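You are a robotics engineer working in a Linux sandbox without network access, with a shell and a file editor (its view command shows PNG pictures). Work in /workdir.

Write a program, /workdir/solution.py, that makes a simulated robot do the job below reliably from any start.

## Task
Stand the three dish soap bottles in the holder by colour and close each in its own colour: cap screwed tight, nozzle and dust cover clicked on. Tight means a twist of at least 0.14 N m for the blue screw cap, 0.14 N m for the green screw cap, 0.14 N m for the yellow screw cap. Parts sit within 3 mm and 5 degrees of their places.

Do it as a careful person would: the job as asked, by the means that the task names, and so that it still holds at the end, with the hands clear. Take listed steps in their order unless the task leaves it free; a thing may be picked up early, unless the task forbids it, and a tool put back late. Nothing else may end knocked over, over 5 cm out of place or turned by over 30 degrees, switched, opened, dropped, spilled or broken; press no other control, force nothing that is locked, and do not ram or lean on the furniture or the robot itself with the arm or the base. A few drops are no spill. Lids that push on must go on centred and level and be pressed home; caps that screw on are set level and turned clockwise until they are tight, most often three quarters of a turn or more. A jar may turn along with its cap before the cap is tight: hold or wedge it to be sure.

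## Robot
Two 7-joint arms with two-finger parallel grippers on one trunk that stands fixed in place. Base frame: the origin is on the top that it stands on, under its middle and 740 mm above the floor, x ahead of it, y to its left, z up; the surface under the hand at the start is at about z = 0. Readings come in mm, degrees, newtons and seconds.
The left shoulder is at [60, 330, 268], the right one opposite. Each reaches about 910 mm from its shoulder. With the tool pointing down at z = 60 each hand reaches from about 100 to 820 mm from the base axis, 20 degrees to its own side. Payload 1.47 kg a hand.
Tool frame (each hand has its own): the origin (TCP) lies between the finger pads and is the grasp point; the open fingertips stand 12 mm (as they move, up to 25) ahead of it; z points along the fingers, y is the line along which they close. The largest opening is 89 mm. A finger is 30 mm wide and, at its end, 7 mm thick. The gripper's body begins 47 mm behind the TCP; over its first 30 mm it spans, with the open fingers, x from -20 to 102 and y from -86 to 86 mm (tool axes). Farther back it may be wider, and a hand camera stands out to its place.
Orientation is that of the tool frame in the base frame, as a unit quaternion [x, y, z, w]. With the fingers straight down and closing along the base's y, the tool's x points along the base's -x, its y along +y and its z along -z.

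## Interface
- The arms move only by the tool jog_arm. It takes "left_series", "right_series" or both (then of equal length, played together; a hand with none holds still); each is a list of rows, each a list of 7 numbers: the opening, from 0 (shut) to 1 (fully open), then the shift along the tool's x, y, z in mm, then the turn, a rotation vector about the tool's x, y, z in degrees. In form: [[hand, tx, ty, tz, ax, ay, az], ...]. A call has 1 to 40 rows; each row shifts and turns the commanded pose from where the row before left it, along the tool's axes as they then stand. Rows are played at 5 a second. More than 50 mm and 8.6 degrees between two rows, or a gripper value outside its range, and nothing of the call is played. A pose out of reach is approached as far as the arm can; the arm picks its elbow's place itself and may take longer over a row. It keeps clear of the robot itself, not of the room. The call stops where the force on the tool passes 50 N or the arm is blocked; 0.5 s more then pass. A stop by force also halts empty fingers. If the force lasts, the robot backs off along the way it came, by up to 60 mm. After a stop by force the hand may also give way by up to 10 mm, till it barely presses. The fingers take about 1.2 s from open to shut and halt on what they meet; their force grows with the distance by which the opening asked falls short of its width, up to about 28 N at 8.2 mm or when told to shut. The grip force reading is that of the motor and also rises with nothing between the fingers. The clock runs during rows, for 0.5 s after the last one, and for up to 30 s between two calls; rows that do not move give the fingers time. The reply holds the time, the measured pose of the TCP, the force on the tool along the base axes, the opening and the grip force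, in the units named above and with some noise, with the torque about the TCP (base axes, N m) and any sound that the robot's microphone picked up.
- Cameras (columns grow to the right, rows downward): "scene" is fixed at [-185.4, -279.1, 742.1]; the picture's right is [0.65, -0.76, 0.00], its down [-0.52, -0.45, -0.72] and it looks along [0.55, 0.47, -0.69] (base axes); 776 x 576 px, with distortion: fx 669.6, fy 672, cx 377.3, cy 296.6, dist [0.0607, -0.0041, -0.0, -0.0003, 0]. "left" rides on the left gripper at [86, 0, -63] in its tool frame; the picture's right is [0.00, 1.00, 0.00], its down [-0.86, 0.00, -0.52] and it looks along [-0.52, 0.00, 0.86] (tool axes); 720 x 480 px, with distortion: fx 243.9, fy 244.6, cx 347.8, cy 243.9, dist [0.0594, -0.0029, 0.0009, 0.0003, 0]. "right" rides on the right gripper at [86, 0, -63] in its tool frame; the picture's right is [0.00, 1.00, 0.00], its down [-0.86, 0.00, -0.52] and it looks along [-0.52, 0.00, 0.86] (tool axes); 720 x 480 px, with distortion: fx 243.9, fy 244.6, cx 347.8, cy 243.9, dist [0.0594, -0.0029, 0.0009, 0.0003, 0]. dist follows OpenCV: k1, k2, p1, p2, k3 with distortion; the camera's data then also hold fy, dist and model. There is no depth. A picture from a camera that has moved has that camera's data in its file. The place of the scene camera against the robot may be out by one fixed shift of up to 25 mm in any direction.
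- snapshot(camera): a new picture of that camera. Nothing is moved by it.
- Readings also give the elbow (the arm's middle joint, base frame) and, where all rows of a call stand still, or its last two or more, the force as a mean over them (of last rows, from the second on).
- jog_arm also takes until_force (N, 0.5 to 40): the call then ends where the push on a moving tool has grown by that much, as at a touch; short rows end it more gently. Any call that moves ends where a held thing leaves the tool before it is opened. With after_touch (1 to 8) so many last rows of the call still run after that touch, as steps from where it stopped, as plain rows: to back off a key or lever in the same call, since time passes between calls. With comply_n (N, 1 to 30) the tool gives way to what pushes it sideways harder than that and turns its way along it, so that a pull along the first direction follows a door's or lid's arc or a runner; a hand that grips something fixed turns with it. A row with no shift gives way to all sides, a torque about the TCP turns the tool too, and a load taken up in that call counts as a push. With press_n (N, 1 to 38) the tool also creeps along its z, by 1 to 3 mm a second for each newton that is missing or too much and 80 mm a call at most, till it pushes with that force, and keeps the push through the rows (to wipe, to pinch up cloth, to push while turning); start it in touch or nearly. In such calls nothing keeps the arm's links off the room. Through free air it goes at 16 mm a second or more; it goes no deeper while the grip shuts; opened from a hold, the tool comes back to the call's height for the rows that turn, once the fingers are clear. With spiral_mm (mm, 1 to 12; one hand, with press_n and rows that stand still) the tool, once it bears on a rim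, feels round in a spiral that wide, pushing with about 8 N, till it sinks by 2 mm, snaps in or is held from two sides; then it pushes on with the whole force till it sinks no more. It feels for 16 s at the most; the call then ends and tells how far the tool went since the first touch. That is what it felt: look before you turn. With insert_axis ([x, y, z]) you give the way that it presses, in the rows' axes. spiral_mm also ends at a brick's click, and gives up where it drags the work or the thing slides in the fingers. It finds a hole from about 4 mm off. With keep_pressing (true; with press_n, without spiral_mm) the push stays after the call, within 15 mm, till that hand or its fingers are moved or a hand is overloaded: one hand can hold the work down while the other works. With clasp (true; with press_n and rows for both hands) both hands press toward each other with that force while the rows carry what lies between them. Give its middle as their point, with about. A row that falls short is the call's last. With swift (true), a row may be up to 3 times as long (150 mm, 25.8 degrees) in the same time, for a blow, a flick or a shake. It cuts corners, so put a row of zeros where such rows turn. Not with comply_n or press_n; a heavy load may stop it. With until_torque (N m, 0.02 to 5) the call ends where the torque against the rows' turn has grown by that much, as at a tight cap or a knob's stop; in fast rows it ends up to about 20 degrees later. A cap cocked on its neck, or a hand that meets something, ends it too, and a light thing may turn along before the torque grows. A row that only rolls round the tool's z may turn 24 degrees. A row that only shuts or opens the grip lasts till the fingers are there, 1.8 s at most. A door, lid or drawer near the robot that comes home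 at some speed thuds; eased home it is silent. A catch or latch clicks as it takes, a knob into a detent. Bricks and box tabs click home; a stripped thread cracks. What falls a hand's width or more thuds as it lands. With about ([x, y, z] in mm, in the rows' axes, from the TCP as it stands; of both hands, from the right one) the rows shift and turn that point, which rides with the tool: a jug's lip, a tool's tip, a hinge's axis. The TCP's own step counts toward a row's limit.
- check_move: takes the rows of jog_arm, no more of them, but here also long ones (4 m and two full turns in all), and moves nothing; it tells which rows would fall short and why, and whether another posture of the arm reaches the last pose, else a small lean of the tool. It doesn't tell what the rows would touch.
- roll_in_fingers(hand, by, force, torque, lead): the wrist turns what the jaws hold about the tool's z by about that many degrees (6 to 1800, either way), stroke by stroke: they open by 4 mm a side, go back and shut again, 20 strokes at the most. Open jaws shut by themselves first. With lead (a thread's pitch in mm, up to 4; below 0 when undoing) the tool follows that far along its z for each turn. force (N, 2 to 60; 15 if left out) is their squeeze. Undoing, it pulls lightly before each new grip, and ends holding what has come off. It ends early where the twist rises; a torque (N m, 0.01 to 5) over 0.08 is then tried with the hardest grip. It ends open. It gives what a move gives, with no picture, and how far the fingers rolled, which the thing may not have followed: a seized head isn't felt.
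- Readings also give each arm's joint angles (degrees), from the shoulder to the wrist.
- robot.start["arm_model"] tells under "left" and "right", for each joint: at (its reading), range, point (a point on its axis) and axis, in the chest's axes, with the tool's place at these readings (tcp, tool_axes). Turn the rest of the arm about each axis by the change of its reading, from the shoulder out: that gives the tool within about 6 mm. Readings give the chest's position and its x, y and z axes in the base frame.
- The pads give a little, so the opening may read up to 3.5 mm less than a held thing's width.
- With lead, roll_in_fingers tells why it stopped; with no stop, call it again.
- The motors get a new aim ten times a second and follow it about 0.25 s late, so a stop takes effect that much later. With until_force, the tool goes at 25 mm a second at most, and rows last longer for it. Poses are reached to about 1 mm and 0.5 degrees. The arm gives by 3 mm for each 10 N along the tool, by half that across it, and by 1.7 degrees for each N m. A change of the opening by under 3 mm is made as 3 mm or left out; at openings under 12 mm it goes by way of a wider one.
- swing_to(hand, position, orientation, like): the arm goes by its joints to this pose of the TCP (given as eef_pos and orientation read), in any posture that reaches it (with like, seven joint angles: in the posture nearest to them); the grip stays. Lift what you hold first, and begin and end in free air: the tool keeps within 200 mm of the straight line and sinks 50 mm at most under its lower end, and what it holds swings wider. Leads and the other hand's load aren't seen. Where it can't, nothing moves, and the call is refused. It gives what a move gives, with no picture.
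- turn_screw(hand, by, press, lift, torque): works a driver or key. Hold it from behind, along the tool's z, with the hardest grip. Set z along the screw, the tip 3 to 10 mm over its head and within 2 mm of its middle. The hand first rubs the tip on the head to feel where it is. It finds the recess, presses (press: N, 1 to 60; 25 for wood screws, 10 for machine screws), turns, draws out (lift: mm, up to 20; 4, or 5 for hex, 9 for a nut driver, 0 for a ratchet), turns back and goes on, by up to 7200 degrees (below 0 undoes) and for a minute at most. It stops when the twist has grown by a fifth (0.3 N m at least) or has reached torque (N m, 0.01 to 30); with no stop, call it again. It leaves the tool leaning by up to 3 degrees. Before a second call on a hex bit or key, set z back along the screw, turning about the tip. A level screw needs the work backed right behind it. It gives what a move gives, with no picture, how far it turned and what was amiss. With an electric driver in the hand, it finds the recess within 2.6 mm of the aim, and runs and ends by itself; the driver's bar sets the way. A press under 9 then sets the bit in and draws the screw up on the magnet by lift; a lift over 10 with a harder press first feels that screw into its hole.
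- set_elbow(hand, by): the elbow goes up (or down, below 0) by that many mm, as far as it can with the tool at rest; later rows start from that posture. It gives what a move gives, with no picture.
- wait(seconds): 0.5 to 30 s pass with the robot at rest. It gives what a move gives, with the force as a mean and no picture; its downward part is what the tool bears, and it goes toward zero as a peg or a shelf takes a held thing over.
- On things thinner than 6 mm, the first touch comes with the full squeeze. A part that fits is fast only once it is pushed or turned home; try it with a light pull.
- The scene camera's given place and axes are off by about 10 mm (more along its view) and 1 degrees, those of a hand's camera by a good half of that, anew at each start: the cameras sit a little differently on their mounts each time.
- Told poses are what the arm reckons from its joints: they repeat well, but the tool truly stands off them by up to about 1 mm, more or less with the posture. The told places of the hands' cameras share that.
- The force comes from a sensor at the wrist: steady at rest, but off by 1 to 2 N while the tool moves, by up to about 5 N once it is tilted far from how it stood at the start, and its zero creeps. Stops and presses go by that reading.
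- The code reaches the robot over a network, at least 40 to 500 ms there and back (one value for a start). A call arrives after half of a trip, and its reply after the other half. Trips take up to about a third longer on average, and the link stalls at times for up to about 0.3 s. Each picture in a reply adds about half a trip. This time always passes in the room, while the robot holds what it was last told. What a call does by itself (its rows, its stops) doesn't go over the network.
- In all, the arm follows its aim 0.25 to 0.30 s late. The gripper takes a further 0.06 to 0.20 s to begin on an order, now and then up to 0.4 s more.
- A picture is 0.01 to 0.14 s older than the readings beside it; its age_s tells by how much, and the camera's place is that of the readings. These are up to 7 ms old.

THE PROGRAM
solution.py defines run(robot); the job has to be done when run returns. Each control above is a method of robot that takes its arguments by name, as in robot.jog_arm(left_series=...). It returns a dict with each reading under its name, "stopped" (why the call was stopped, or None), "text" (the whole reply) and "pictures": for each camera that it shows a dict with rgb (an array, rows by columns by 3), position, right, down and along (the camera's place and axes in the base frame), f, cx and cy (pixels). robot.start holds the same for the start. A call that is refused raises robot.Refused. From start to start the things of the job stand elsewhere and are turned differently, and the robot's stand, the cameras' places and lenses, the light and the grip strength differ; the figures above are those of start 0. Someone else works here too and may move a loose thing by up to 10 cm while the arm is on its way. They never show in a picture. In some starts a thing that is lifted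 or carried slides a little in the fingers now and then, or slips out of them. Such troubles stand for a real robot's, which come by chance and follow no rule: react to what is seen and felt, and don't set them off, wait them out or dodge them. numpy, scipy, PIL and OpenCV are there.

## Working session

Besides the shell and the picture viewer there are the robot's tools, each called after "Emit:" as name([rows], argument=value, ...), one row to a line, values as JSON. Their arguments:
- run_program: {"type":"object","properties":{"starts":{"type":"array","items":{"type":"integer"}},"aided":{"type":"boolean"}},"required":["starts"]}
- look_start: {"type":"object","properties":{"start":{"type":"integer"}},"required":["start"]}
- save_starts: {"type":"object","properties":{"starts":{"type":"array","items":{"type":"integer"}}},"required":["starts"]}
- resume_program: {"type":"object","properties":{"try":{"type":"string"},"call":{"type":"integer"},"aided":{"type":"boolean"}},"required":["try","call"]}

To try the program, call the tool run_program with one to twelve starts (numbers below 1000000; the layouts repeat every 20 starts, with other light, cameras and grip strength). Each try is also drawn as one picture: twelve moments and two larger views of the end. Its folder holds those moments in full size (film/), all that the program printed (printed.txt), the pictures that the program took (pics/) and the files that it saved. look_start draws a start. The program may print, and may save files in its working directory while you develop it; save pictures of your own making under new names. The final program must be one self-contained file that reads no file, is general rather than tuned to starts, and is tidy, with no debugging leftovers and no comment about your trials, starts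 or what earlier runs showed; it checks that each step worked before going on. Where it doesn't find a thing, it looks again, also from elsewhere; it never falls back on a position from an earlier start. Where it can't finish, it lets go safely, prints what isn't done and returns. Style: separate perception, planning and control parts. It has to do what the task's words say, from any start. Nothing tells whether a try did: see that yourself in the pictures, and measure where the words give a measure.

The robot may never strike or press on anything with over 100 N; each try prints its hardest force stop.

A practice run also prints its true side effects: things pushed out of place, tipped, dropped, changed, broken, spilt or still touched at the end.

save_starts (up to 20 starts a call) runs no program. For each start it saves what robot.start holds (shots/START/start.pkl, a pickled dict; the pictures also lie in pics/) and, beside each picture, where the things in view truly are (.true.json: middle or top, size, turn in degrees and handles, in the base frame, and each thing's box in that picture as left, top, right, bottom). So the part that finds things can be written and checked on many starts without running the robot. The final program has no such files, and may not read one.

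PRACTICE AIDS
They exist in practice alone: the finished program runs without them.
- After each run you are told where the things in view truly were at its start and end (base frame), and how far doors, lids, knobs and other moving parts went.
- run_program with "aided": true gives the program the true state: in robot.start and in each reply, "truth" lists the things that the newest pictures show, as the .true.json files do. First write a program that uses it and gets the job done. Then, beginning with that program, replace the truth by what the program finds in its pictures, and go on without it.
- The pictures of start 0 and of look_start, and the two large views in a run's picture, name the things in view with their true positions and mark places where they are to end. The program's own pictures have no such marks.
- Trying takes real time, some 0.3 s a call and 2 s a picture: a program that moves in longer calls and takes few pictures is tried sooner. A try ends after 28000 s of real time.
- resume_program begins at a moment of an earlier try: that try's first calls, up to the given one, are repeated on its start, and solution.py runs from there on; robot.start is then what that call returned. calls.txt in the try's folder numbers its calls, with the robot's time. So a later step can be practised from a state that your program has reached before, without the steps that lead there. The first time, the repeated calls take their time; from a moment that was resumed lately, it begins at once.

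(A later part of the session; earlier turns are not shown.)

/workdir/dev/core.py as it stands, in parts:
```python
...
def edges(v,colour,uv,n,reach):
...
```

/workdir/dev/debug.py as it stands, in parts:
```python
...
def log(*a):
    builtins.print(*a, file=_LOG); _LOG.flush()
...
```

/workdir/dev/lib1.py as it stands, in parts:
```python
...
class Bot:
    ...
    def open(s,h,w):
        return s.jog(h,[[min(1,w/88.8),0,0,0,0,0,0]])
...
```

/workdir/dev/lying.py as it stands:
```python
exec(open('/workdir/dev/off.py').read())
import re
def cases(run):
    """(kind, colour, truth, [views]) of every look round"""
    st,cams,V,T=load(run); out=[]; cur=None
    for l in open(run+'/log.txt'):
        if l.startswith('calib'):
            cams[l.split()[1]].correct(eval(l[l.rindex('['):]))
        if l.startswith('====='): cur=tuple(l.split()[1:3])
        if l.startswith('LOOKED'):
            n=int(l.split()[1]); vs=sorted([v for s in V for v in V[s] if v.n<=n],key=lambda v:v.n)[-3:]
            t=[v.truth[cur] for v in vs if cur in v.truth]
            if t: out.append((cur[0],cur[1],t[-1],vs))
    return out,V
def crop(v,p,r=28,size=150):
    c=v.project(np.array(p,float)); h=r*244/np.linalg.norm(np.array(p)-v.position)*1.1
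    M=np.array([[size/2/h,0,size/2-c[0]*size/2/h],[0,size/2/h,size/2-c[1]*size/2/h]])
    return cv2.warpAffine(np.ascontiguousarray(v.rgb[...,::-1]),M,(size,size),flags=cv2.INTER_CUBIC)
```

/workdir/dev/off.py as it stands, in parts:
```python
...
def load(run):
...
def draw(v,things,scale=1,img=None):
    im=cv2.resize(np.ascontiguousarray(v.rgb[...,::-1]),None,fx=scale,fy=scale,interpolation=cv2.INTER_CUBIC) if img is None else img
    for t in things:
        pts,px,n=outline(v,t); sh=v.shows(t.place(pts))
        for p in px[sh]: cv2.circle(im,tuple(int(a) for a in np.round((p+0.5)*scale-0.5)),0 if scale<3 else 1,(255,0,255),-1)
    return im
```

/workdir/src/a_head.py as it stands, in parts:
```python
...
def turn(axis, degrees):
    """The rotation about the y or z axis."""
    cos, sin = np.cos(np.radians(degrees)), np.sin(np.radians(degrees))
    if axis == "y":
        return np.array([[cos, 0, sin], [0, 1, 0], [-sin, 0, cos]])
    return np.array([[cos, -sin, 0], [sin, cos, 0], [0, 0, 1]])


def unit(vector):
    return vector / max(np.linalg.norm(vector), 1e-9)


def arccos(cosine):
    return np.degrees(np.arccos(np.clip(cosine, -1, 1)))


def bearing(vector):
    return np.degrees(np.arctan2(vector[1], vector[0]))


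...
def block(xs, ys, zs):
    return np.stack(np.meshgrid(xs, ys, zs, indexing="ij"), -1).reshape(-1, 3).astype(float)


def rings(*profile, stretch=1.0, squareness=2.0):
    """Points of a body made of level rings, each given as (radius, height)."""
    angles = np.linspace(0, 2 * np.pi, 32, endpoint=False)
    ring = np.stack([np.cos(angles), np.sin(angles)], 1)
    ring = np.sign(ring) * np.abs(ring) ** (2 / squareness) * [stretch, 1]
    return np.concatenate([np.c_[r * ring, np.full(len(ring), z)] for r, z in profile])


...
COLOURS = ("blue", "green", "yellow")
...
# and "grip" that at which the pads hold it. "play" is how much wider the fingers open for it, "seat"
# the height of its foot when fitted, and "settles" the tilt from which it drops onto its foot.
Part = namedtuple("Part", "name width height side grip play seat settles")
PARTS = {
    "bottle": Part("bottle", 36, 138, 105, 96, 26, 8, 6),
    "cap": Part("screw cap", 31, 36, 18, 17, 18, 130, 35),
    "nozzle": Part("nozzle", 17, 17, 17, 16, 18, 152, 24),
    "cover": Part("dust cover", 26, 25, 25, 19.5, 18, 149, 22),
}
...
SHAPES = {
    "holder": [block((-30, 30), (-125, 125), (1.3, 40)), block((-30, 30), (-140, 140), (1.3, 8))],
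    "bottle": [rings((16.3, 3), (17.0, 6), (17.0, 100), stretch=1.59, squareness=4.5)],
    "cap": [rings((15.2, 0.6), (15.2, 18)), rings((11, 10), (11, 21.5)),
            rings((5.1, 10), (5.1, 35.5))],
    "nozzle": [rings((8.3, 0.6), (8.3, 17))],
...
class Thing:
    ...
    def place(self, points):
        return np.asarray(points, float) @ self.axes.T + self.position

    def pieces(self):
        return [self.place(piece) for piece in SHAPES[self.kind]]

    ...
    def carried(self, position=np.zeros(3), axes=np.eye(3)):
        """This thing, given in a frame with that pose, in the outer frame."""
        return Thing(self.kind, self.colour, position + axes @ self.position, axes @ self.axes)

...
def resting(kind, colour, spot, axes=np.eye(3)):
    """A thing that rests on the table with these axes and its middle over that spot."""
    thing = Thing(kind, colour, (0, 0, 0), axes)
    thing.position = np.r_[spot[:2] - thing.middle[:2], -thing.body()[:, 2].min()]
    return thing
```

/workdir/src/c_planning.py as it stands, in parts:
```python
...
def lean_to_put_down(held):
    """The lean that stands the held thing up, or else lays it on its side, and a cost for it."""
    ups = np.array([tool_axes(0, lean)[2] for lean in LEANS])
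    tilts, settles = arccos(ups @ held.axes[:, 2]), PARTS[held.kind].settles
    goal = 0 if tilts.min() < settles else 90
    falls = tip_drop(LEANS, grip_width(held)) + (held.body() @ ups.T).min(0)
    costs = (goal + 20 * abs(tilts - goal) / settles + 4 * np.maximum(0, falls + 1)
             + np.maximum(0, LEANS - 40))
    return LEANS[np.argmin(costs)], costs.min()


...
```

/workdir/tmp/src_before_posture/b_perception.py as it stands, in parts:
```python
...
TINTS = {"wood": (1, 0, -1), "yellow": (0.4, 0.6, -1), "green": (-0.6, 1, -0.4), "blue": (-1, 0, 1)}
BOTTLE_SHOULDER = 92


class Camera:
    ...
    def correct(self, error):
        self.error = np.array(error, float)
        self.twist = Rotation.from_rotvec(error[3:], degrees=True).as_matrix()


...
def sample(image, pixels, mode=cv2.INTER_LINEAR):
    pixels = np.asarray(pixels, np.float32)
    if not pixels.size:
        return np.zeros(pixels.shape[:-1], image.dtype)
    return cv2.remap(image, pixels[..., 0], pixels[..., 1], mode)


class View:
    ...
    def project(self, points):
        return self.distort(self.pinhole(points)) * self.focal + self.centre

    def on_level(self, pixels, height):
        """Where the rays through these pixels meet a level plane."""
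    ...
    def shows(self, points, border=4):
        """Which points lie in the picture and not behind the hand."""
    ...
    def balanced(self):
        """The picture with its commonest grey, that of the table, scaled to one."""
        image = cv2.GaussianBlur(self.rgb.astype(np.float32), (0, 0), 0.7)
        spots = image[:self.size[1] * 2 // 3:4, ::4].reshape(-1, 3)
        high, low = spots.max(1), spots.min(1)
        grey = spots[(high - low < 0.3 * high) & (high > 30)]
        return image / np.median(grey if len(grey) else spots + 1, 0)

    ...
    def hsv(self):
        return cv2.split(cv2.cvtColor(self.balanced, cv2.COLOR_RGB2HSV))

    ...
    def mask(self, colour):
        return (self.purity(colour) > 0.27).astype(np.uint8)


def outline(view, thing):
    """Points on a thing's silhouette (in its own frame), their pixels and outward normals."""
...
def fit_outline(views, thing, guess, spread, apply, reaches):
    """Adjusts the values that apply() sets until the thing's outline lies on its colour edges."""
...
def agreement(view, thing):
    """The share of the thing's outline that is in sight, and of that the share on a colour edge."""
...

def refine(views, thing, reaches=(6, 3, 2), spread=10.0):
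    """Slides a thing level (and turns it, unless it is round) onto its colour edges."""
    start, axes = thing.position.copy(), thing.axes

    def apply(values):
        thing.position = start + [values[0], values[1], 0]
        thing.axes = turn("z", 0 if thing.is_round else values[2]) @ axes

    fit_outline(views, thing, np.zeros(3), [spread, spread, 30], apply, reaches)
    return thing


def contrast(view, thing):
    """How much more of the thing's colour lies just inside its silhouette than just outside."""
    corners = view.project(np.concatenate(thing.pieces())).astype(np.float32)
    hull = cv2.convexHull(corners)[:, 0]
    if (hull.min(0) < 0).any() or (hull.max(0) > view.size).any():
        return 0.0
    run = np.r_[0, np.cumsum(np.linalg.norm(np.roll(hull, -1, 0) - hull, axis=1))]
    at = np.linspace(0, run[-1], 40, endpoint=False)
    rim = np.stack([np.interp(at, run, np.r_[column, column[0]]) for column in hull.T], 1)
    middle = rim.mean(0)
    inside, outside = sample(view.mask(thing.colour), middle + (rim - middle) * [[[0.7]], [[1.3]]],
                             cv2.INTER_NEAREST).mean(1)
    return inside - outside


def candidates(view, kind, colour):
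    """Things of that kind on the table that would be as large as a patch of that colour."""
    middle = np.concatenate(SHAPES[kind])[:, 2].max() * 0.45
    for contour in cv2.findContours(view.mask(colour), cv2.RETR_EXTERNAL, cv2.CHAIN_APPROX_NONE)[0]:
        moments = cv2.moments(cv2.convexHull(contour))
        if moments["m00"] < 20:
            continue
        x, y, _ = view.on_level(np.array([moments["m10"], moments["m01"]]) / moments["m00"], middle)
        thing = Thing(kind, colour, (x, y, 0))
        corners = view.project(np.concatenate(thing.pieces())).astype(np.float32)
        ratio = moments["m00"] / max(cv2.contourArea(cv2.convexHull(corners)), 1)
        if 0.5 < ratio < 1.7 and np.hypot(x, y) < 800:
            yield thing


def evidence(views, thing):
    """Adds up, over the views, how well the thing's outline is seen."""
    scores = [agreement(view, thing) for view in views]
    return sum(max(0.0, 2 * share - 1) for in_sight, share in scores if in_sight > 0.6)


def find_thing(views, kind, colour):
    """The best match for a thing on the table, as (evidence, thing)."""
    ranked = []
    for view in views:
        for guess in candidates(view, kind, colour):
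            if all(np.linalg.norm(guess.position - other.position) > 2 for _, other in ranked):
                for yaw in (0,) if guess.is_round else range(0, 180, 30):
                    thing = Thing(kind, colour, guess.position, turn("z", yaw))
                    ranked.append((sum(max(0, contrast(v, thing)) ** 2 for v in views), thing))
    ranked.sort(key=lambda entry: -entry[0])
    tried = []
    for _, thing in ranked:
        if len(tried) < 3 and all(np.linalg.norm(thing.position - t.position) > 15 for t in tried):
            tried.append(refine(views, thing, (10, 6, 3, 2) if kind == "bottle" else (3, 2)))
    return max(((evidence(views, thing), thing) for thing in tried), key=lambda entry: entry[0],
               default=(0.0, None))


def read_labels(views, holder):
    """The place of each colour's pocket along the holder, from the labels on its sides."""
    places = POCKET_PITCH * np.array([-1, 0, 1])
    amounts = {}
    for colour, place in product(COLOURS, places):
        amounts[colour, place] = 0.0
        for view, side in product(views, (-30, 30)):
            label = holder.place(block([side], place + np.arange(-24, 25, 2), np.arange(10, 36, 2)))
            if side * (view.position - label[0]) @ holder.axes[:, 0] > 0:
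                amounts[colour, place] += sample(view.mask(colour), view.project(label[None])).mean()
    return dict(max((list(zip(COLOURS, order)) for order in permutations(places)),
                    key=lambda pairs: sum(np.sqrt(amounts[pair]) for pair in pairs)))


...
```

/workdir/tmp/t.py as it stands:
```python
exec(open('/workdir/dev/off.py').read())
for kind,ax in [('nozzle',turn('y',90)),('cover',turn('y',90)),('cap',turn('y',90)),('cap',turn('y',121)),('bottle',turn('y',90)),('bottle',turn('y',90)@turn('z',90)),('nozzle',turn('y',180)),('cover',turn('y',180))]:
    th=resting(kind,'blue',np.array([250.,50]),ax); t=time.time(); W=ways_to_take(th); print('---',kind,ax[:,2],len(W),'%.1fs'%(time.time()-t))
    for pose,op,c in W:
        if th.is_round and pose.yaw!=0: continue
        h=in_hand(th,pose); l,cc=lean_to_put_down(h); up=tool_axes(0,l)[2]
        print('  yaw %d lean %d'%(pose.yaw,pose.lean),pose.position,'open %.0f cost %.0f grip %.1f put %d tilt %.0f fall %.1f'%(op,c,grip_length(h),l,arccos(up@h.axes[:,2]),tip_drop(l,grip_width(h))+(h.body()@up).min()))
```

```bash
cd /workdir && python3 - <<'EOF'
p='/workdir/src/c_planning.py'; s=open(p).read()
s=s.replace("costs = (goal + 20 * abs(tilts - goal) / settles + 4 * np.maximum(0, falls + 1)","costs = (goal + 20 * ((tilts - goal) / settles) ** 2 + 4 * np.maximum(0, falls + 1)")
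open(p,'w').write(s)
EOF
python3 tmp/t.py | head -30
cat > tmp/t2.py <<'EOF'
exec(open('/workdir/dev/lying.py').read())
rows=[]
for run in ['runs/022_start3','runs/022_start6','runs/022_start12']:
    out,V=cases(run)
    for kind,colour,t,vs in out:
        ims=[crop(v,t['centre'],r=24 if kind!='bottle' else 80,size=120) for v in vs]
        im=np.hstack(ims); cv2.putText(im,f"{run[-2:]} {kind} t{t['tilt']} y{t['yaw']}",(2,12),0,0.4,(255,255,255),1); rows.append(im)
        print(run,kind,colour,t['centre'],t['tilt'],t['yaw'],t['size'])
while len(rows)%4: rows.append(np.zeros_like(rows[0]))
cv2.imwrite('tmp/a.png',np.vstack([np.hstack(rows[i:i+4]) for i in range(0,len(rows),4)]))
EOF
python3 tmp/t2.py
```

```text
--- nozzle [1. 0. 0.] 4 0.4s
  yaw 0 lean 45 [260.98  50.    31.07] open 35 cost 37 grip 8.0 put -24 tilt 21 fall -0.7
  yaw 0 lean 60 [265.    50.    28.34] open 35 cost 37 grip 9.5 put -17 tilt 13 fall -1.3
  yaw 180 lean -30 [256.35  50.    31.89] open 35 cost 45 grip 9.0 put 39 tilt 21 fall 3.3
  yaw 180 lean -15 [259.29  50.    30.74] open 35 cost 45 grip 8.0 put 54 tilt 21 fall -1.0
--- cover [1. 0. 0.] 4 0.4s
  yaw 0 lean 45 [260.88  50.    30.97] open 44 cost 18 grip 17.0 put -30 tilt 15 fall -1.8
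  yaw 0 lean 60 [264.87  50.    28.27] open 44 cost 25 grip 16.0 put -25 tilt 5 fall -1.1
  yaw 180 lean -30 [260.28  50.    31.76] open 44 cost 18 grip 17.0 put 48 tilt 12 fall -1.3
  yaw 180 lean -15 [257.25  50.    30.6 ] open 44 cost 31 grip 24.5 put 60 tilt 15 fall -1.7
--- cap [1. 0. 0.] 6 0.4s
  yaw 0 lean 30 [249.16  50.    31.56] open 49 cost 18 grip 18.0 put -30 tilt 30 fall -2.1
  yaw 0 lean 45 [253.71  50.    30.8 ] open 49 cost 15 grip 14.0 put -28 tilt 17 fall -1.3
  yaw 0 lean 60 [255.66  50.    28.15] open 49 cost 28 grip 14.0 put -18 tilt 12 fall -1.2
  yaw 180 lean -30 [253.16  50.    31.56] open 49 cost 11 grip 15.5 put 40 tilt 20 fall -2.4
  yaw 180 lean -15 [248.19  50.    30.37] open 49 cost 23 grip 18.0 put 44 tilt 31 fall -1.6
  yaw 180 lean 0 [247.    50.    27.81] open 49 cost 38 grip 17.0 put 59 tilt 31 fall -1.8
--- cap [ 0.86  0.   -0.52] 2 0.4s
  yaw 0 lean 60 [256.95  50.    28.15] open 49 cost 39 grip 18.0 put -30 tilt 31 fall -1.8
  yaw 180 lean -30 [252.44  50.    31.56] open 49 cost 39 grip 18.0 put 58 tilt 33 fall -1.0
--- bottle [1. 0. 0.] 2 0.4s
  yaw 0 lean 60 [271.36  50.    34.06] open 62 cost 21 grip 37.5 put -30 tilt 0 fall -62.1
  yaw 180 lean -30 [266.98  50.    38.44] open 62 cost 21 grip 32.0 put 59 tilt 1 fall -61.4
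--- bottle [1. 0. 0.] 2 0.4s
  yaw 0 lean 60 [269.04  50.    26.63] open 80 cost 21 grip 31.5 put -30 tilt 0 fall -62.1
  yaw 180 lean -30 [265.64  50.    28.93] open 80 cost 21 grip 31.5 put 59 tilt 1 fall -61.3
--- nozzle [ 0.  0. -1.] 144 5.0s
  yaw 0 lean -30 [239.65  50.    31.89] open 35 cost 132 grip 6.5 put 40 tilt 110 fall -0.1
  yaw 0 lean -15 [240.71  50.    30.74] open 35 cost 134 grip 8.5 put 54 tilt 111 fall -1.0
  yaw 0 lean 0 [244.   50.   27.7] open 35 cost 147 grip 13.0 put 60 tilt 120 fall -1.1
runs/022_start3 cover blue [168.0, -24.0, 13.0] 90 150.0 [26.0, 26.0, 25.0]
runs/022_start3 cover green [220.0, 81.0, 13.0] 90 75.0 [26.0, 26.0, 25.0]
runs/022_start3 cover yellow [215.0, 155.0, 13.0] 90 180.0 [26.0, 26.0, 25.0]
runs/022_start3 nozzle blue [267.0, -208.0, 9.0] 88 63.0 [17.0, 17.0, 17.0]
runs/022_start3 nozzle blue [268.0, -208.0, 9.0] 180 51.0 [17.0, 17.0, 17.0]
runs/022_start3 nozzle green [158.0, 111.0, 9.0] 88 -4.0 [17.0, 17.0, 17.0]
runs/022_start3 nozzle yellow [227.0, -45.0, 9.0] 88 -4.0 [17.0, 17.0, 17.0]
runs/022_start3 nozzle yellow [235.0, -19.0, 9.0] 88 -1.0 [17.0, 17.0, 17.0]
runs/022_start3 cap yellow [215.0, 2.0, 13.0] 121 127.0 [31.0, 31.0, 36.0]
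runs/022_start6 cover blue [262.0, 121.0, 13.0] 90 180.0 [26.0, 26.0, 25.0]
runs/022_start6 cover green [269.0, 190.0, 13.0] 90 -74.0 [26.0, 26.0, 25.0]
runs/022_start6 cover yellow [269.0, 51.0, 13.0] 90 134.0 [26.0, 26.0, 25.0]
runs/022_start6 nozzle green [189.0, 27.0, 8.0] 88 88.0 [17.0, 17.0, 17.0]
runs/022_start6 nozzle green [202.0, -1.0, 9.0] 88 -150.0 [17.0, 17.0, 17.0]
runs/022_start6 nozzle yellow [260.0, -96.0, 8.0] 88 -142.0 [17.0, 17.0, 17.0]
runs/022_start6 cap blue [314.0, 276.0, 16.0] 92 119.0 [31.0, 31.0, 36.0]
runs/022_start6 cap green [230.0, -168.0, 13.0] 121 38.0 [31.0, 31.0, 36.0]
runs/022_start6 cap yellow [206.0, 78.0, 16.0] 90 -15.0 [31.0, 31.0, 36.0]
runs/022_start6 bottle yellow [380.0, 300.0, 18.0] 90 -45.0 [56.0, 36.0, 138.0]
runs/022_start12 cover blue [222.0, 109.0, 13.0] 90 90.0 [26.0, 26.0, 25.0]
runs/022_start12 cover green [227.0, -25.0, 13.0] 90 -74.0 [26.0, 26.0, 25.0]
runs/022_start12 cover yellow [345.0, 303.0, 13.0] 180 -159.0 [26.0, 26.0, 25.0]
runs/022_start12 nozzle blue [172.0, -84.0, 9.0] 180 80.0 [17.0, 17.0, 17.0]
runs/022_start12 nozzle green [224.0, 169.0, 9.0] 180 103.0 [17.0, 17.0, 17.0]
runs/022_start12 nozzle yellow [203.0, 33.0, 9.0] 88 58.0 [17.0, 17.0, 17.0]
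runs/022_start12 cap blue [393.0, 222.0, 16.0] 90 30.0 [31.0, 31.0, 36.0]
runs/022_start12 cap yellow [319.0, 213.0, 16.0] 90 -60.0 [31.0, 31.0, 36.0]
runs/022_start12 bottle yellow [449.0, 301.0, 18.0] 90 -150.0 [56.0, 36.0, 138.0]
```

View /workdir/tmp/a.png

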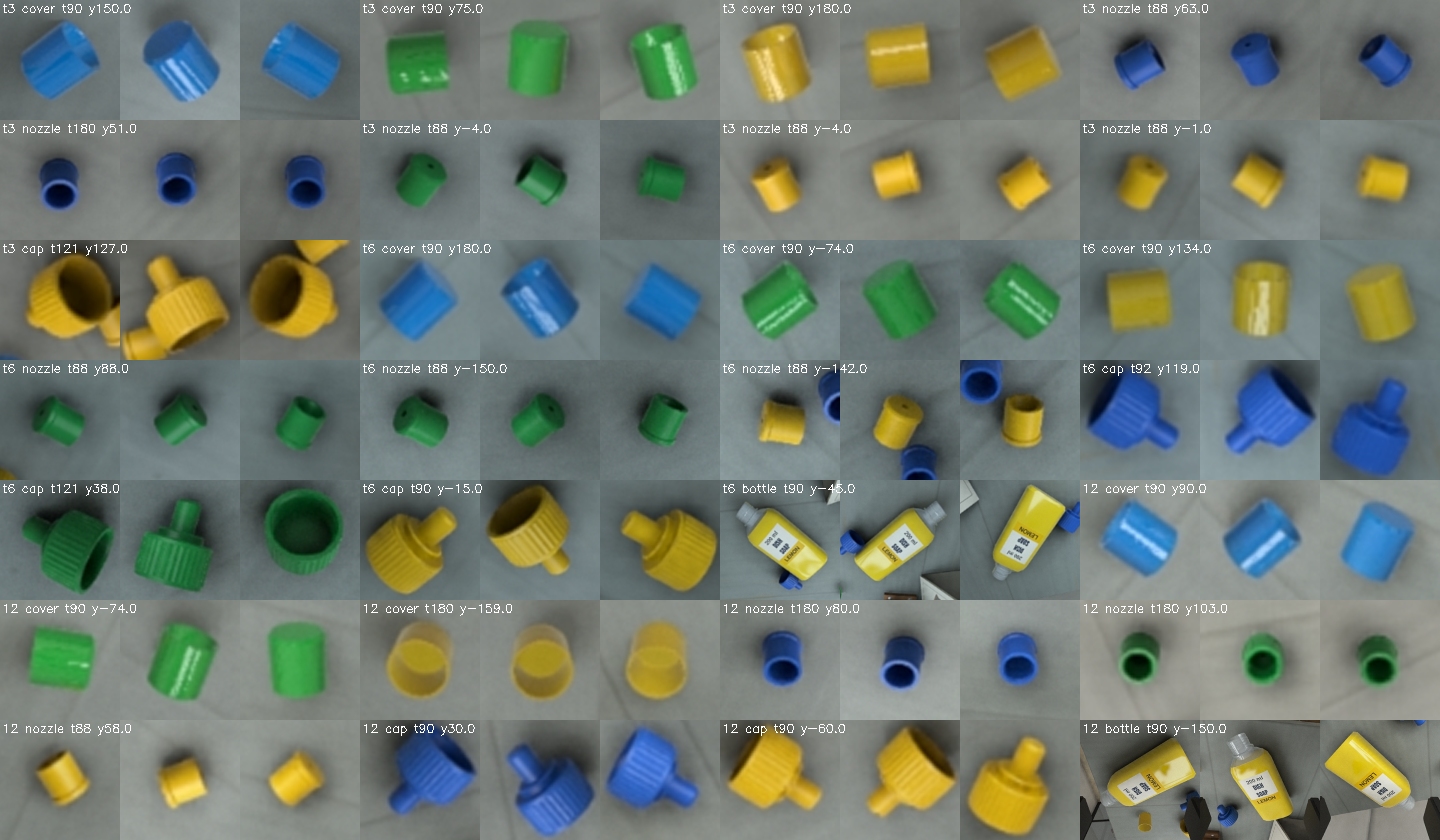

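```bash
cd /workdir && python3 - <<'EOF'
p='/workdir/src/b_perception.py'; s=open(p).read()
a=s.index("def refine("); b=s.index("def contrast(")
s=s[:a]+'''def refine(views, thing, reaches=(6, 3, 2), spread=10.0):
    """Slides a thing level (and turns it, unless it is round) onto its colour edges."""
    middle, start = thing.middle, thing.carried(-thing.middle)

    def apply(values):
        moved = start.carried(middle + [values[0], values[1], 0],
                              turn("z", 0 if thing.is_round else values[2]))
        thing.position, thing.axes = moved.position, moved.axes

    fit_outline(views, thing, np.zeros(3), [spread, spread, 30], apply, reaches)
    return thing


'''+s[b:]
a=s.index("def candidates("); b=s.index("def evidence(")
s=s[:a]+'''def ways_to_rest(kind, fallen):
    """The axes with which a thing can stand, and if it may have fallen, lie on the table."""
    spins = (0, 90) if kind == "bottle" else (0,)
    rests = [turn("z", yaw) for yaw in (range(0, 180, 30) if kind == "bottle" else (0,))]
    if fallen:
        rests += [turn("z", yaw) @ turn("y", tilt) @ turn("z", spin) for yaw, tilt, spin in product(
            range(0, 180 if kind in HOLLOW_SIGNS else 360, 30), PARTS[kind].lies, spins)]
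    return rests


def patches(view, colour):
    """The middle and the area of each patch of that colour, in pixels."""
    for contour in cv2.findContours(view.mask(colour), cv2.RETR_EXTERNAL, cv2.CHAIN_APPROX_NONE)[0]:
        moments = cv2.moments(cv2.convexHull(contour))
        if moments["m00"] >= 20:
            yield np.array([moments["m10"], moments["m01"]]) / moments["m00"], moments["m00"]


def candidates(view, kind, colour, fallen):
    """Things of that kind on the table that would be as large as a patch of that colour."""
    found = list(patches(view, colour))
    for axes in ways_to_rest(kind, fallen):
        model = resting(kind, colour, np.zeros(2), axes)
        middle = model.place((0, 0, 0.45 * np.concatenate(SHAPES[kind])[:, 2].max()))
        for pixel, area in found:
            thing = model.carried(view.on_level(pixel, middle[2]) - middle)
            corners = view.project(np.concatenate(thing.pieces())).astype(np.float32)
            ratio = area / max(cv2.contourArea(cv2.convexHull(corners)), 1)
            if 0.5 < ratio < 1.7 and np.linalg.norm(thing.position) < 800:
                yield thing


def alike(thing, other, distance):
    """Whether two guesses put a thing at the same place and in much the same attitude."""
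    return (np.linalg.norm(thing.middle - other.middle) < distance
            and thing.axes[:, 2] @ other.axes[:, 2] > 0.87
            and abs(thing.axes[2, 0] - other.axes[2, 0]) < 0.5)


'''+s[b:]
a=s.index("def find_thing("); b=s.index("def read_labels(")
s=s[:a]+'''def find_thing(views, kind, colour, allowed, fallen=False):
    """The best match for a thing at an allowed place on the table, as (evidence, thing)."""
    guesses = []
    for view in views:
        guesses += [thing for thing in candidates(view, kind, colour, fallen)
                    if allowed(thing) and not any(alike(thing, other, 2) for other in guesses)]
    guesses.sort(key=lambda thing: -sum(max(0, contrast(view, thing)) ** 2 for view in views))
    tried = []
    for thing in guesses:
        if len(tried) < (8 if fallen else 3) and not any(alike(thing, other, 15) for other in tried):
            tried.append(refine(views, thing, (10, 6, 3, 2) if kind == "bottle" else (4, 3, 2)))
    return max(((evidence(views, thing), thing) for thing in tried if allowed(thing)),
               key=lambda entry: entry[0], default=(0.0, None))


'''+s[b:]
s=s.replace("BOTTLE_SHOULDER = 92\n","BOTTLE_SHOULDER = 92\nHOLLOW_SIGNS = {\"nozzle\": 0.2, \"cover\": 0.05}\n")
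open(p,'w').write(s)
p='/workdir/src/a_head.py'; s=open(p).read()
s=s.replace('''# the height of its foot when fitted, and "settles" the tilt from which it drops onto its foot.''','''# the height of its foot when fitted, "settles" the tilt from which it drops onto its foot, and "lies"
# the tilts at which it rests when fallen.''')
s=s.replace('seat settles")','seat settles lies")').replace("8, 6),","8, 6, (90,)),").replace("130, 35),","130, 35, (90, 121)),").replace("152, 24),","152, 24, (90,)),").replace("149, 22),","149, 22, (90,)),")
open(p,'w').write(s)
EOF
cat > tmp/t2.py <<'EOF'
exec(open('/workdir/dev/lying.py').read())
rows=[]
for run in ['runs/022_start3','runs/022_start6','runs/022_start12']:
    out,V=cases(run)
    for kind,colour,t,vs in out:
        c=np.array(t['centre']); t0=time.time(); res=[]
        for use in (vs[:2],vs):
            w,th=find_thing(use,kind,colour,lambda x:np.linalg.norm((x.middle-c)[:2])<(40 if kind=='bottle' else 25),True)
            if th is None: res.append('none'); continue
            res.append('ev %.2f d %s tilt %3d dir %4d'%(w,(th.middle-c).round(),arccos(th.axes[2,2]),bearing(th.axes[:,2])))
        print(run[-2:],kind,colour,t['tilt'],t['yaw'],'|',' | '.join(res),'%.1fs'%(time.time()-t0))
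        ims=[]
        for v in vs:
            old=v.rgb; im=draw(v,[th],1) if th else old[...,::-1]; v.rgb=im[...,::-1]; ims.append(crop(v,c,r=24 if kind!='bottle' else 80,size=120)); v.rgb=old
        rows.append(np.hstack(ims))
while len(rows)%4: rows.append(np.zeros_like(rows[0]))
cv2.imwrite('tmp/a.png',np.vstack([np.hstack(rows[i:i+4]) for i in range(0,len(rows),4)]))
EOF
python3 tmp/t2.py
```

```text
t3 cover blue 90 150.0 | ev 2.00 d [0. 0. 0.] tilt  90 dir   59 | ev 3.00 d [0. 0. 0.] tilt  90 dir   59 0.5s
t3 cover green 90 75.0 | ev 2.00 d [-1. -1.  0.] tilt  90 dir  -14 | ev 3.00 d [-1. -1.  0.] tilt  90 dir  -14 0.5s
t3 cover yellow 90 180.0 | ev 1.96 d [-2. -1.  0.] tilt  90 dir   89 | ev 2.77 d [-2. -0.  0.] tilt  90 dir   89 0.6s
t3 nozzle blue 88 63.0 | ev 1.56 d [-2. -1. -0.] tilt  90 dir  156 | ev 2.64 d [-2. -1. -0.] tilt  90 dir  154 0.4s
t3 nozzle blue 180 51.0 | ev 1.96 d [-2. -1. -0.] tilt   0 dir    0 | ev 2.96 d [-2. -1. -0.] tilt   0 dir    0 0.3s
t3 nozzle green 88 -4.0 | ev 1.91 d [-0. -1. -0.] tilt  90 dir   84 | ev 2.30 d [-0. -0. -0.] tilt  90 dir   85 0.5s
t3 nozzle yellow 88 -4.0 | ev 1.93 d [-3. -1. -0.] tilt  90 dir   86 | ev 2.93 d [-3. -1. -0.] tilt  90 dir   85 0.4s
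t3 nozzle yellow 88 -1.0 | ev 2.00 d [-1.  0. -0.] tilt  90 dir   90 | ev 2.79 d [-1.  0. -0.] tilt  90 dir   93 0.4s
t3 cap yellow 121 127.0 | ev 1.38 d [-1. -1.  1.] tilt 121 dir -161 | ev 2.14 d [-1. -1.  1.] tilt 121 dir -161 1.1s
t6 cover blue 90 180.0 | ev 1.78 d [0. 1. 0.] tilt  90 dir   90 | ev 2.38 d [0. 1. 0.] tilt  90 dir   90 0.5s
t6 cover green 90 -74.0 | ev 1.96 d [-0. -0.  0.] tilt  90 dir   15 | ev 2.91 d [-0. -0.  0.] tilt  90 dir   15 0.4s
t6 cover yellow 90 134.0 | ev 1.96 d [1. 1. 0.] tilt  90 dir   43 | ev 2.96 d [1. 1. 0.] tilt  90 dir   43 0.4s
t6 nozzle green 88 88.0 | ev 1.57 d [0. 1. 0.] tilt  90 dir  -15 | ev 2.66 d [1. 0. 0.] tilt  90 dir  164 0.6s
t6 nozzle green 88 -150.0 | ev 1.78 d [ 0. -1. -0.] tilt  90 dir  129 | ev 2.61 d [-0. -1. -0.] tilt  90 dir  126 0.5s
t6 nozzle yellow 88 -142.0 | ev 1.91 d [-0. -1.  0.] tilt  90 dir  127 | ev 3.00 d [-0. -1.  0.] tilt  90 dir  127 0.4s
t6 cap blue 92 119.0 | ev 1.49 d [ 1.  0. -0.] tilt  90 dir -135 | ev 2.53 d [ 1.  0. -0.] tilt  90 dir -135 0.8s
t6 cap green 121 38.0 | ev 1.75 d [-0. -1.  1.] tilt 121 dir  122 | ev 2.71 d [-0. -1.  1.] tilt 121 dir  122 0.6s
t6 cap yellow 90 -15.0 | ev 1.98 d [-0.  1. -0.] tilt  90 dir -106 | ev 2.95 d [ 0.  1. -0.] tilt  90 dir -105 0.7s
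t6 bottle yellow 90 -45.0 | ev 1.64 d [-19. -19.   0.] tilt  90 dir -135 | ev 2.47 d [-19. -19.   0.] tilt  90 dir -134 1.4s
12 cover blue 90 90.0 | ev 1.87 d [ 1. -0.  0.] tilt  90 dir   -1 | ev 2.91 d [ 1. -0.  0.] tilt  90 dir    0 0.5s
12 cover green 90 -74.0 | ev 1.91 d [-0. -1.  0.] tilt  90 dir   15 | ev 2.91 d [ 0. -1.  0.] tilt  90 dir   15 0.5s
12 cover yellow 180 -159.0 | ev 1.65 d [ 0. -1. -1.] tilt   0 dir    0 | ev 2.70 d [ 1. -0. -1.] tilt   0 dir    0 0.4s
12 nozzle blue 180 80.0 | ev 1.91 d [-1. -1. -0.] tilt   0 dir    0 | ev 2.79 d [-1. -1. -0.] tilt   0 dir    0 0.4s
12 nozzle green 180 103.0 | ev 2.00 d [-0.  1. -0.] tilt   0 dir    0 | ev 3.00 d [-0.  1. -0.] tilt   0 dir    0 0.4s
12 nozzle yellow 88 58.0 | ev 1.43 d [-0. -2. -0.] tilt  90 dir  146 | ev 2.37 d [-0. -2. -0.] tilt  90 dir  145 0.3s
12 cap blue 90 30.0 | ev 1.86 d [ 0. -2. -0.] tilt  90 dir  120 | ev 2.86 d [ 0. -1. -0.] tilt  90 dir  120 0.8s
12 cap yellow 90 -60.0 | ev 1.43 d [ 1. -1. -0.] tilt  90 dir -149 | ev 2.39 d [ 1. -1. -0.] tilt  90 dir -149 1.0s
12 bottle yellow 90 -150.0 | ev 1.90 d [ 2. -3.  0.] tilt  90 dir  119 | ev 2.90 d [ 2. -3.  0.] tilt  90 dir  119 1.3s
```

```bash
cd /workdir && cat > tmp/t3.py <<'EOF'
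exec(open('/workdir/dev/lying.py').read())
rows=[]
for run in ['runs/022_start6','runs/022_start12']:
    out,V=cases(run)
    for kind,colour,t,vs in out:
        if kind!='bottle': continue
        c=np.array(t['centre']); d={'t6':45,'12':119}[run[-2:]]
        th=resting(kind,colour,c,turn('z',d)@turn('y',90)@turn('z',90)); refine(vs,th); print(th.middle-c,[agreement(v,th) for v in vs])
        ims=[]
        for v in vs:
            old=v.rgb; im=draw(v,[th],1)
            for z in (100,110,120,130,138):
                for x in (-27,-14,14,27): cv2.circle(im,tuple(int(round(a)) for a in v.project(th.place((x,0,z)))),1,(0,0,255),-1)
            v.rgb=im[...,::-1]; ims.append(crop(v,c,r=80,size=450)); v.rgb=old
        rows.append(np.hstack(ims))
cv2.imwrite('tmp/a.png',np.vstack(rows))
EOF
python3 tmp/t3.py
```

```text
[-1.81 -1.07  0.  ] [(np.float64(1.0), np.float64(1.0)), (np.float64(1.0), np.float64(0.7211538461538461)), (np.float64(1.0), np.float64(1.0))]
[ 2.11 -3.4   0.  ] [(np.float64(1.0), np.float64(0.989010989010989)), (np.float64(1.0), np.float64(0.958904109589041)), (np.float64(1.0), np.float64(0.9891304347826086))]
```

View /workdir/tmp/a.png

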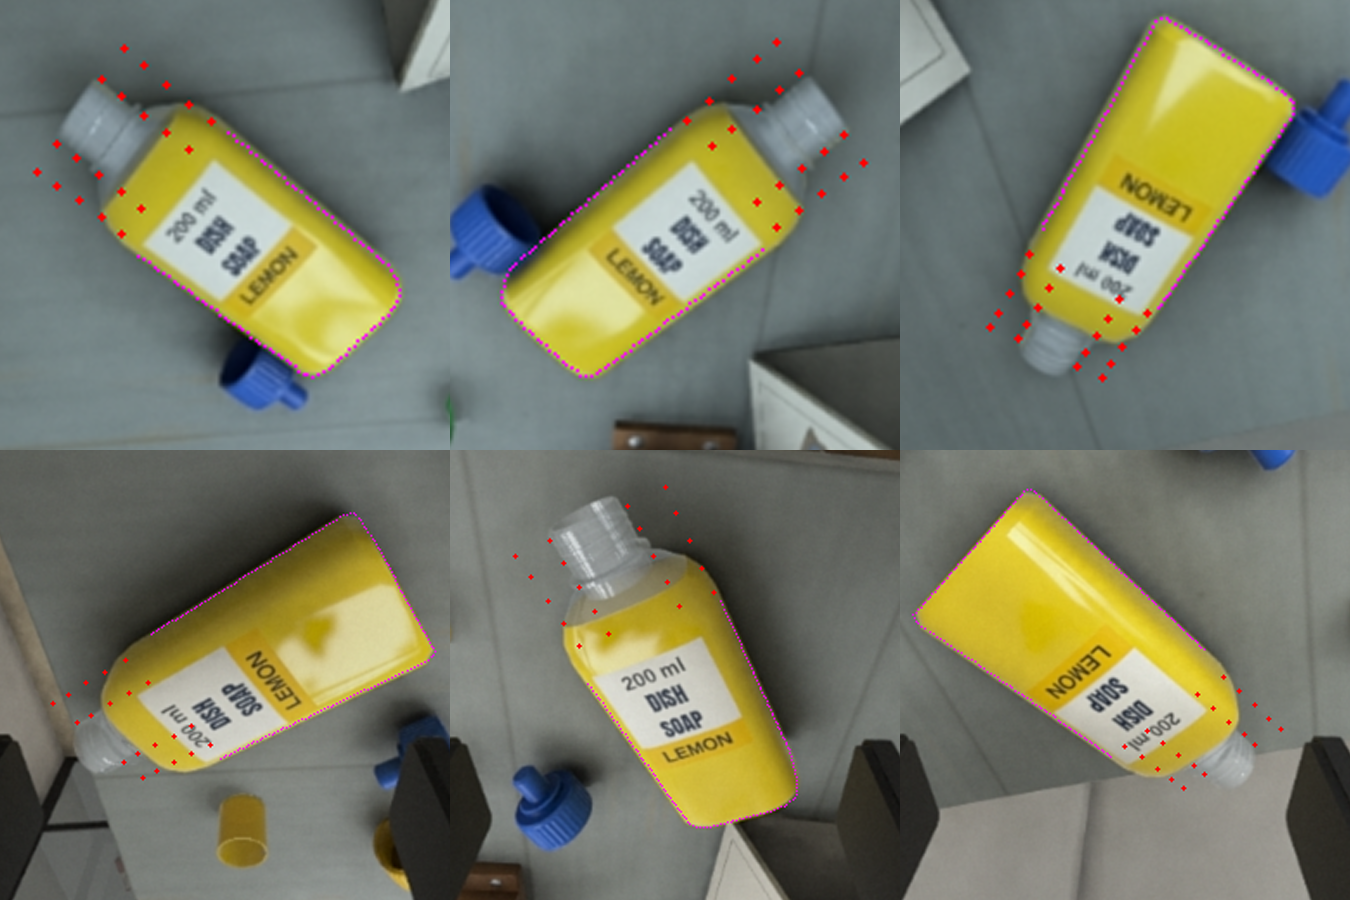

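```bash
cd /workdir && cat > tmp/t3.py <<'EOF'
exec(open('/workdir/dev/lying.py').read())
import types
G=outline.__globals__
C=[]
for run in ['runs/022_start6','runs/022_start12']:
    out,V=cases(run)
    C+=[(run,)+o for o in out if o[0]=='bottle']
for top in [None,((15.6,107),(13.5,112)),((16,106),(14.2,110)),((16,106),(13.5,111)),((15.5,106),(13,110))]:
    G['BOTTLE_SHOULDER']=92 if top is None else 200
    G['SHAPES']['bottle']=[rings((16.3, 3), (17.0, 6), (17.0, 100),*(top or ()), stretch=1.59, squareness=4.5)]
    for run,kind,colour,t,vs in C:
        c=np.array(t['centre']); d={'t6':45,'12':119}[run[-2:]]
        th=resting(kind,colour,c,turn('z',d)@turn('y',90)@turn('z',90)); refine(vs,th,(10,6,3,2))
        fl=resting(kind,colour,th.place((0,0,113-69)),turn('z',d+180)@turn('y',90)@turn('z',90)); refine(vs,fl,(10,6,3,2))
        print(top,run[-2:],th.middle-c,np.array([agreement(v,th)[1] for v in vs]),np.array([agreement(v,fl)[1] for v in vs]))
EOF
python3 tmp/t3.py
```

```text
None t6 [-1.81 -1.08  0.  ] [1.   0.71 1.  ] [0.97 0.75 0.99]
None 12 [ 2.1 -3.4  0. ] [0.99 0.96 0.99] [0.92 0.73 0.89]
((15.6, 107), (13.5, 112)) t6 [-1.73 -1.24  0.  ] [0.88 0.79 1.  ] [0.98 0.79 0.87]
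((15.6, 107), (13.5, 112)) 12 [ 2.07 -3.35  0.  ] [0.87 0.82 0.92] [0.88 0.61 0.86]
((16, 106), (14.2, 110)) t6 [-1.59 -1.12  0.  ] [0.99 0.81 1.  ] [0.99 0.79 1.  ]
((16, 106), (14.2, 110)) 12 [ 2.09 -3.37  0.  ] [0.85 0.8  0.88] [0.91 0.74 0.98]
((16, 106), (13.5, 111)) t6 [-1.85 -1.34  0.  ] [0.99 0.8  1.  ] [0.99 0.82 0.89]
((16, 106), (13.5, 111)) 12 [ 2.09 -3.38  0.  ] [0.85 0.8  0.87] [0.94 0.64 0.92]
((15.5, 106), (13, 110)) t6 [-1.63 -1.    0.  ] [1.   0.8  0.97] [0.94 0.81 0.99]
((15.5, 106), (13, 110)) 12 [ 2.1  -3.39  0.  ] [0.83 0.8  0.85] [0.87 0.66 0.94]
```

```bash
cd /workdir && cat > tmp/t3.py <<'EOF'
exec(open('/workdir/dev/lying.py').read())
st,cams,V,T=load('runs/022_start6')
ims=[]
for c in COLOURS:
    t=T['bottle',c]; row=[]
    for v in V['left'][:8]:
        row.append(crop(v,t['centre'],r=80,size=170))
    ims.append(np.hstack(row))
cv2.imwrite('tmp/a.png',np.vstack(ims))
EOF
python3 tmp/t3.py
```

```text
(no output)
```

View /workdir/tmp/a.png

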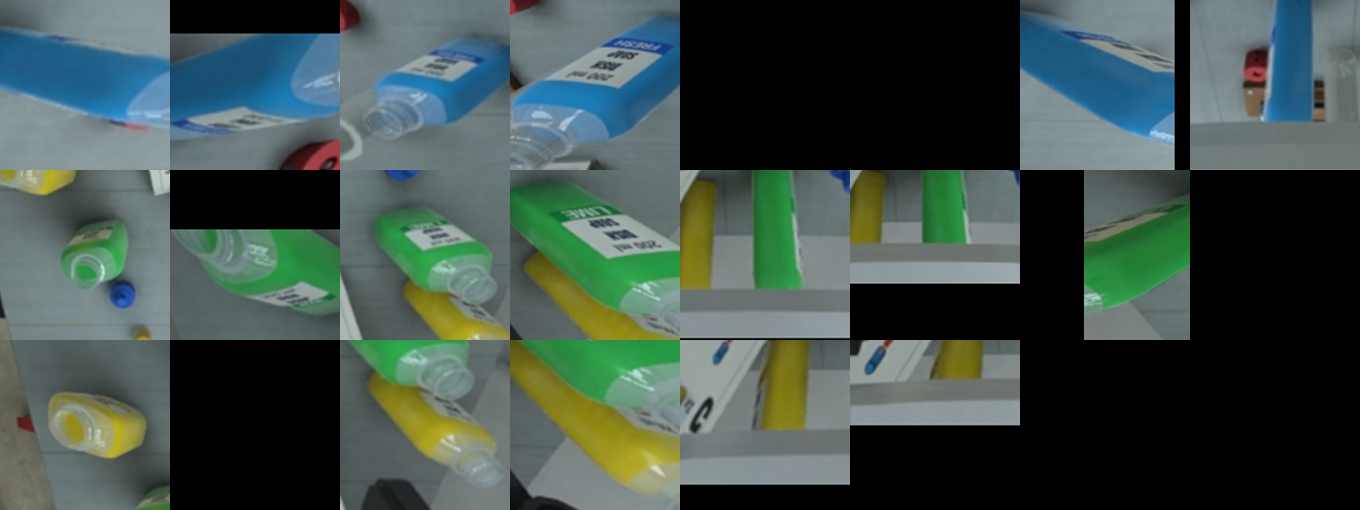

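```bash
cd /workdir && cat > tmp/t3.py <<'EOF'
exec(open('/workdir/dev/lying.py').read())
def disc(r): 
    g=block(np.linspace(-r,r,11),np.linspace(-r,r,11),[0]); return g[np.linalg.norm(g,axis=1)<=r]
MARKS={'nozzle':[(disc(6.8),(0,0,-1))],'cover':[(disc(9.5),(0,0,-1))],
 'bottle':[(block(np.linspace(-16,16,9),[18*s],np.linspace(60,88,15)),(0,s,0)) for s in (-1,1)]}
def flipped(th):
    return Thing(th.kind,th.colour,th.place((0,0,{'bottle':113}.get(th.kind,PARTS[th.kind].height))),th.axes@turn('y',180))
def unev(v,th):
    out=[]
    for pts,n in MARKS[th.kind]:
        P=th.place(pts); f=unit(v.position-P.mean(0))@(th.axes@n)
        if f>0.2 and v.shows(P).all():
            px=v.project(P[None]); b=np.log(np.stack([sample(np.ascontiguousarray(v.balanced[...,c]),px)[0] for c in range(3)],1)+0.1)
            b=np.log(sample(v.hsv[2],px)[0]+0.02); sat=sample(v.hsv[1],px)[0]
            out.append('%.2f:%.3f/%.3f'%(f,np.abs(b-np.median(b)).mean(),np.abs(sat-np.median(sat)).mean()))
    return out
if __name__=='__main__':
  for run in ['runs/022_start3','runs/022_start6','runs/022_start12']:
    out,V=cases(run)
    for kind,colour,t,vs in out:
        if kind=='cap': continue
        c=np.array(t['centre'])
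        w,th=find_thing(vs,kind,colour,lambda x:np.linalg.norm((x.middle-c)[:2])<(40 if kind=='bottle' else 25),True)
        print(run[-2:],kind,colour,t['tilt'],t['yaw'],'dir %d'%bearing(th.axes[:,2]),sum([unev(v,th) for v in vs],[]),sum([unev(v,flipped(th)) for v in vs],[]))
EOF
python3 tmp/t3.py
cat > tmp/t4.py <<'EOF'
__name__='x'
exec(open('/workdir/tmp/t3.py').read())
for run in sorted(glob.glob('runs/018_*')+glob.glob('runs/017_*')):
    st,cams,V,T=load(run); res={'cover':[],'nozzle':[]}
    for l in open(run+'/log.txt'):
        if l.startswith('calib'): cams[l.split()[1]].correct(eval(l[l.rindex('['):]))
    for v in V['left']+V['right']:
        if not 60<v.tool_position[2]<100: continue
        for (kind,colour),t in v.truth.items():
            c=np.array(t['centre'])
            if kind in res and t['tilt']<3 and c[2]<14 and np.linalg.norm((c-v.tool_position)[:2])<10:
                th=refine([v],resting(kind,colour,c)); res[kind]+=[colour[0]+x for x in unev(v,flipped(th))]
    print(run[-7:],res)
EOF
python3 tmp/t4.py
```

```text
t3 cover blue 90 150.0 dir 59 ['0.32:0.091/0.065', '0.30:0.056/0.087'] ['0.49:0.028/0.025']
t3 cover green 90 75.0 dir -14 ['0.33:0.019/0.048'] ['0.32:0.109/0.079']
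t3 cover yellow 90 180.0 dir 89 [] ['0.31:0.095/0.070']
t3 nozzle blue 88 63.0 dir 154 ['0.24:0.166/0.150', '0.41:0.118/0.143'] ['0.48:0.087/0.035']
t3 nozzle blue 180 51.0 dir 0 [] ['0.81:0.458/0.133', '0.82:0.416/0.094', '0.81:0.353/0.072']
t3 nozzle green 88 -4.0 dir 85 ['0.48:0.070/0.066'] ['0.34:0.351/0.151']
t3 nozzle yellow 88 -4.0 dir 85 [] ['0.30:0.088/0.084']
t3 nozzle yellow 88 -1.0 dir 93 ['0.44:0.080/0.097'] []
t6 cover blue 90 180.0 dir 90 ['0.21:0.034/0.083'] ['0.27:0.115/0.075']
t6 cover green 90 -74.0 dir 15 ['0.30:0.021/0.058'] ['0.22:0.070/0.059']
t6 cover yellow 90 134.0 dir 43 ['0.32:0.034/0.068'] ['0.33:0.064/0.058']
t6 nozzle green 88 88.0 dir 164 ['0.30:0.085/0.072', '0.29:0.109/0.077'] ['0.46:0.150/0.112']
t6 nozzle green 88 -150.0 dir 126 ['0.31:0.216/0.169'] ['0.45:0.096/0.048', '0.48:0.089/0.044']
t6 nozzle yellow 88 -142.0 dir 127 ['0.52:0.163/0.108'] ['0.49:0.093/0.037']
t6 bottle yellow 90 -45.0 dir -134 ['0.88:0.085/0.118', '0.88:0.091/0.140', '0.95:0.060/0.030'] ['0.92:0.127/0.022', '0.92:0.138/0.012', '0.91:0.138/0.013']
12 cover blue 90 90.0 dir 0 ['0.33:0.036/0.055'] ['0.23:0.097/0.087']
12 cover green 90 -74.0 dir 15 ['0.36:0.017/0.049'] ['0.32:0.067/0.062']
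12 cover yellow 180 -159.0 dir 0 [] ['0.92:0.088/0.058', '0.94:0.098/0.073', '0.86:0.035/0.033']
12 nozzle blue 180 80.0 dir 0 [] ['0.74:0.364/0.088', '0.75:0.452/0.154', '0.84:0.276/0.068']
12 nozzle green 180 103.0 dir 0 [] ['0.91:0.511/0.173', '0.95:0.376/0.099', '0.89:0.435/0.156']
12 nozzle yellow 88 58.0 dir 145 ['0.26:0.162/0.132'] ['0.26:0.068/0.079']
12 bottle yellow 90 -150.0 dir 119 ['0.74:0.131/0.023', '0.75:0.129/0.028', '0.74:0.149/0.016'] ['0.80:0.128/0.207', '0.65:0.066/0.035', '0.80:0.074/0.059']
start12 {'cover': [], 'nozzle': []}
start18 {'cover': [], 'nozzle': []}
_start4 {'cover': [], 'nozzle': []}
_start6 {'cover': [], 'nozzle': []}
_start7 {'cover': [], 'nozzle': []}
_start8 {'cover': [], 'nozzle': []}
_start0 {'cover': ['y0.81:0.006/0.013', 'b0.79:0.030/0.063', 'g0.79:0.051/0.073'], 'nozzle': ['b0.81:0.059/0.016', 'g0.79:0.058/0.015', 'y0.79:0.057/0.018']}
start10 {'cover': ['g0.79:0.009/0.021', 'b0.81:0.034/0.064'], 'nozzle': ['b0.78:0.067/0.015', 'y0.79:0.069/0.020', 'g0.80:0.074/0.030']}
start18 {'cover': ['b0.79:0.007/0.012', 'g0.81:0.016/0.072', 'y0.82:0.058/0.093'], 'nozzle': ['b0.82:0.061/0.016', 'g0.82:0.076/0.030', 'y0.82:0.065/0.020']}
start19 {'cover': ['b0.79:0.010/0.080', 'y0.80:0.005/0.006', 'g0.77:0.096/0.107', 'y0.56:0.017/0.046'], 'nozzle': ['y0.80:0.060/0.014', 'b0.77:0.072/0.021', 'g0.76:0.080/0.022']}
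_start3 {'cover': ['b0.78:0.006/0.017', 'g0.77:0.015/0.067', 'y0.78:0.006/0.021'], 'nozzle': ['b0.77:0.051/0.015', 'g0.78:0.057/0.021', 'y0.77:0.062/0.019']}
_start5 {'cover': [], 'nozzle': []}
_start9 {'cover': ['g0.77:0.009/0.019', 'b0.80:0.113/0.205', 'y0.79:0.035/0.080'], 'nozzle': ['g0.77:0.064/0.023', 'b0.80:0.071/0.019', 'y0.79:0.062/0.024']}
```

```bash
cd /workdir && cat > tmp/t4.py <<'EOF'
__name__='x'
exec(open('/workdir/tmp/t3.py').read())
ims=[]
for run in sorted(glob.glob('runs/018_*')):
    st,cams,V,T=load(run)
    for l in open(run+'/log.txt'):
        if l.startswith('calib'): cams[l.split()[1]].correct(eval(l[l.rindex('['):]))
    for v in V['left']+V['right']:
        if not 60<v.tool_position[2]<100: continue
        for (kind,colour),t in v.truth.items():
            c=np.array(t['centre'])
            if kind=='cover' and t['tilt']<3 and c[2]<14 and np.linalg.norm((c-v.tool_position)[:2])<10: ims.append(crop(v,c,r=22,size=200))
out,V=cases('runs/022_start12')
for kind,colour,t,vs in out:
    if kind=='cover' and t['tilt']==180:
        ims+=[crop(v,t['centre'],r=22,size=200) for v in vs]
        ims+=[crop(v,t['centre'],r=22,size=200) for v in V['left']+V['right'] if v.n>vs[-1].n and v.shows(np.array([t['centre']])).all() and np.linalg.norm(v.position-t['centre'])<300][:8]
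while len(ims)%7: ims.append(np.zeros_like(ims[0]))
cv2.imwrite('tmp/a.png',np.vstack([np.hstack(ims[i:i+7]) for i in range(0,len(ims),7)]))
EOF
python3 tmp/t4.py
```

```text
(no output)
```

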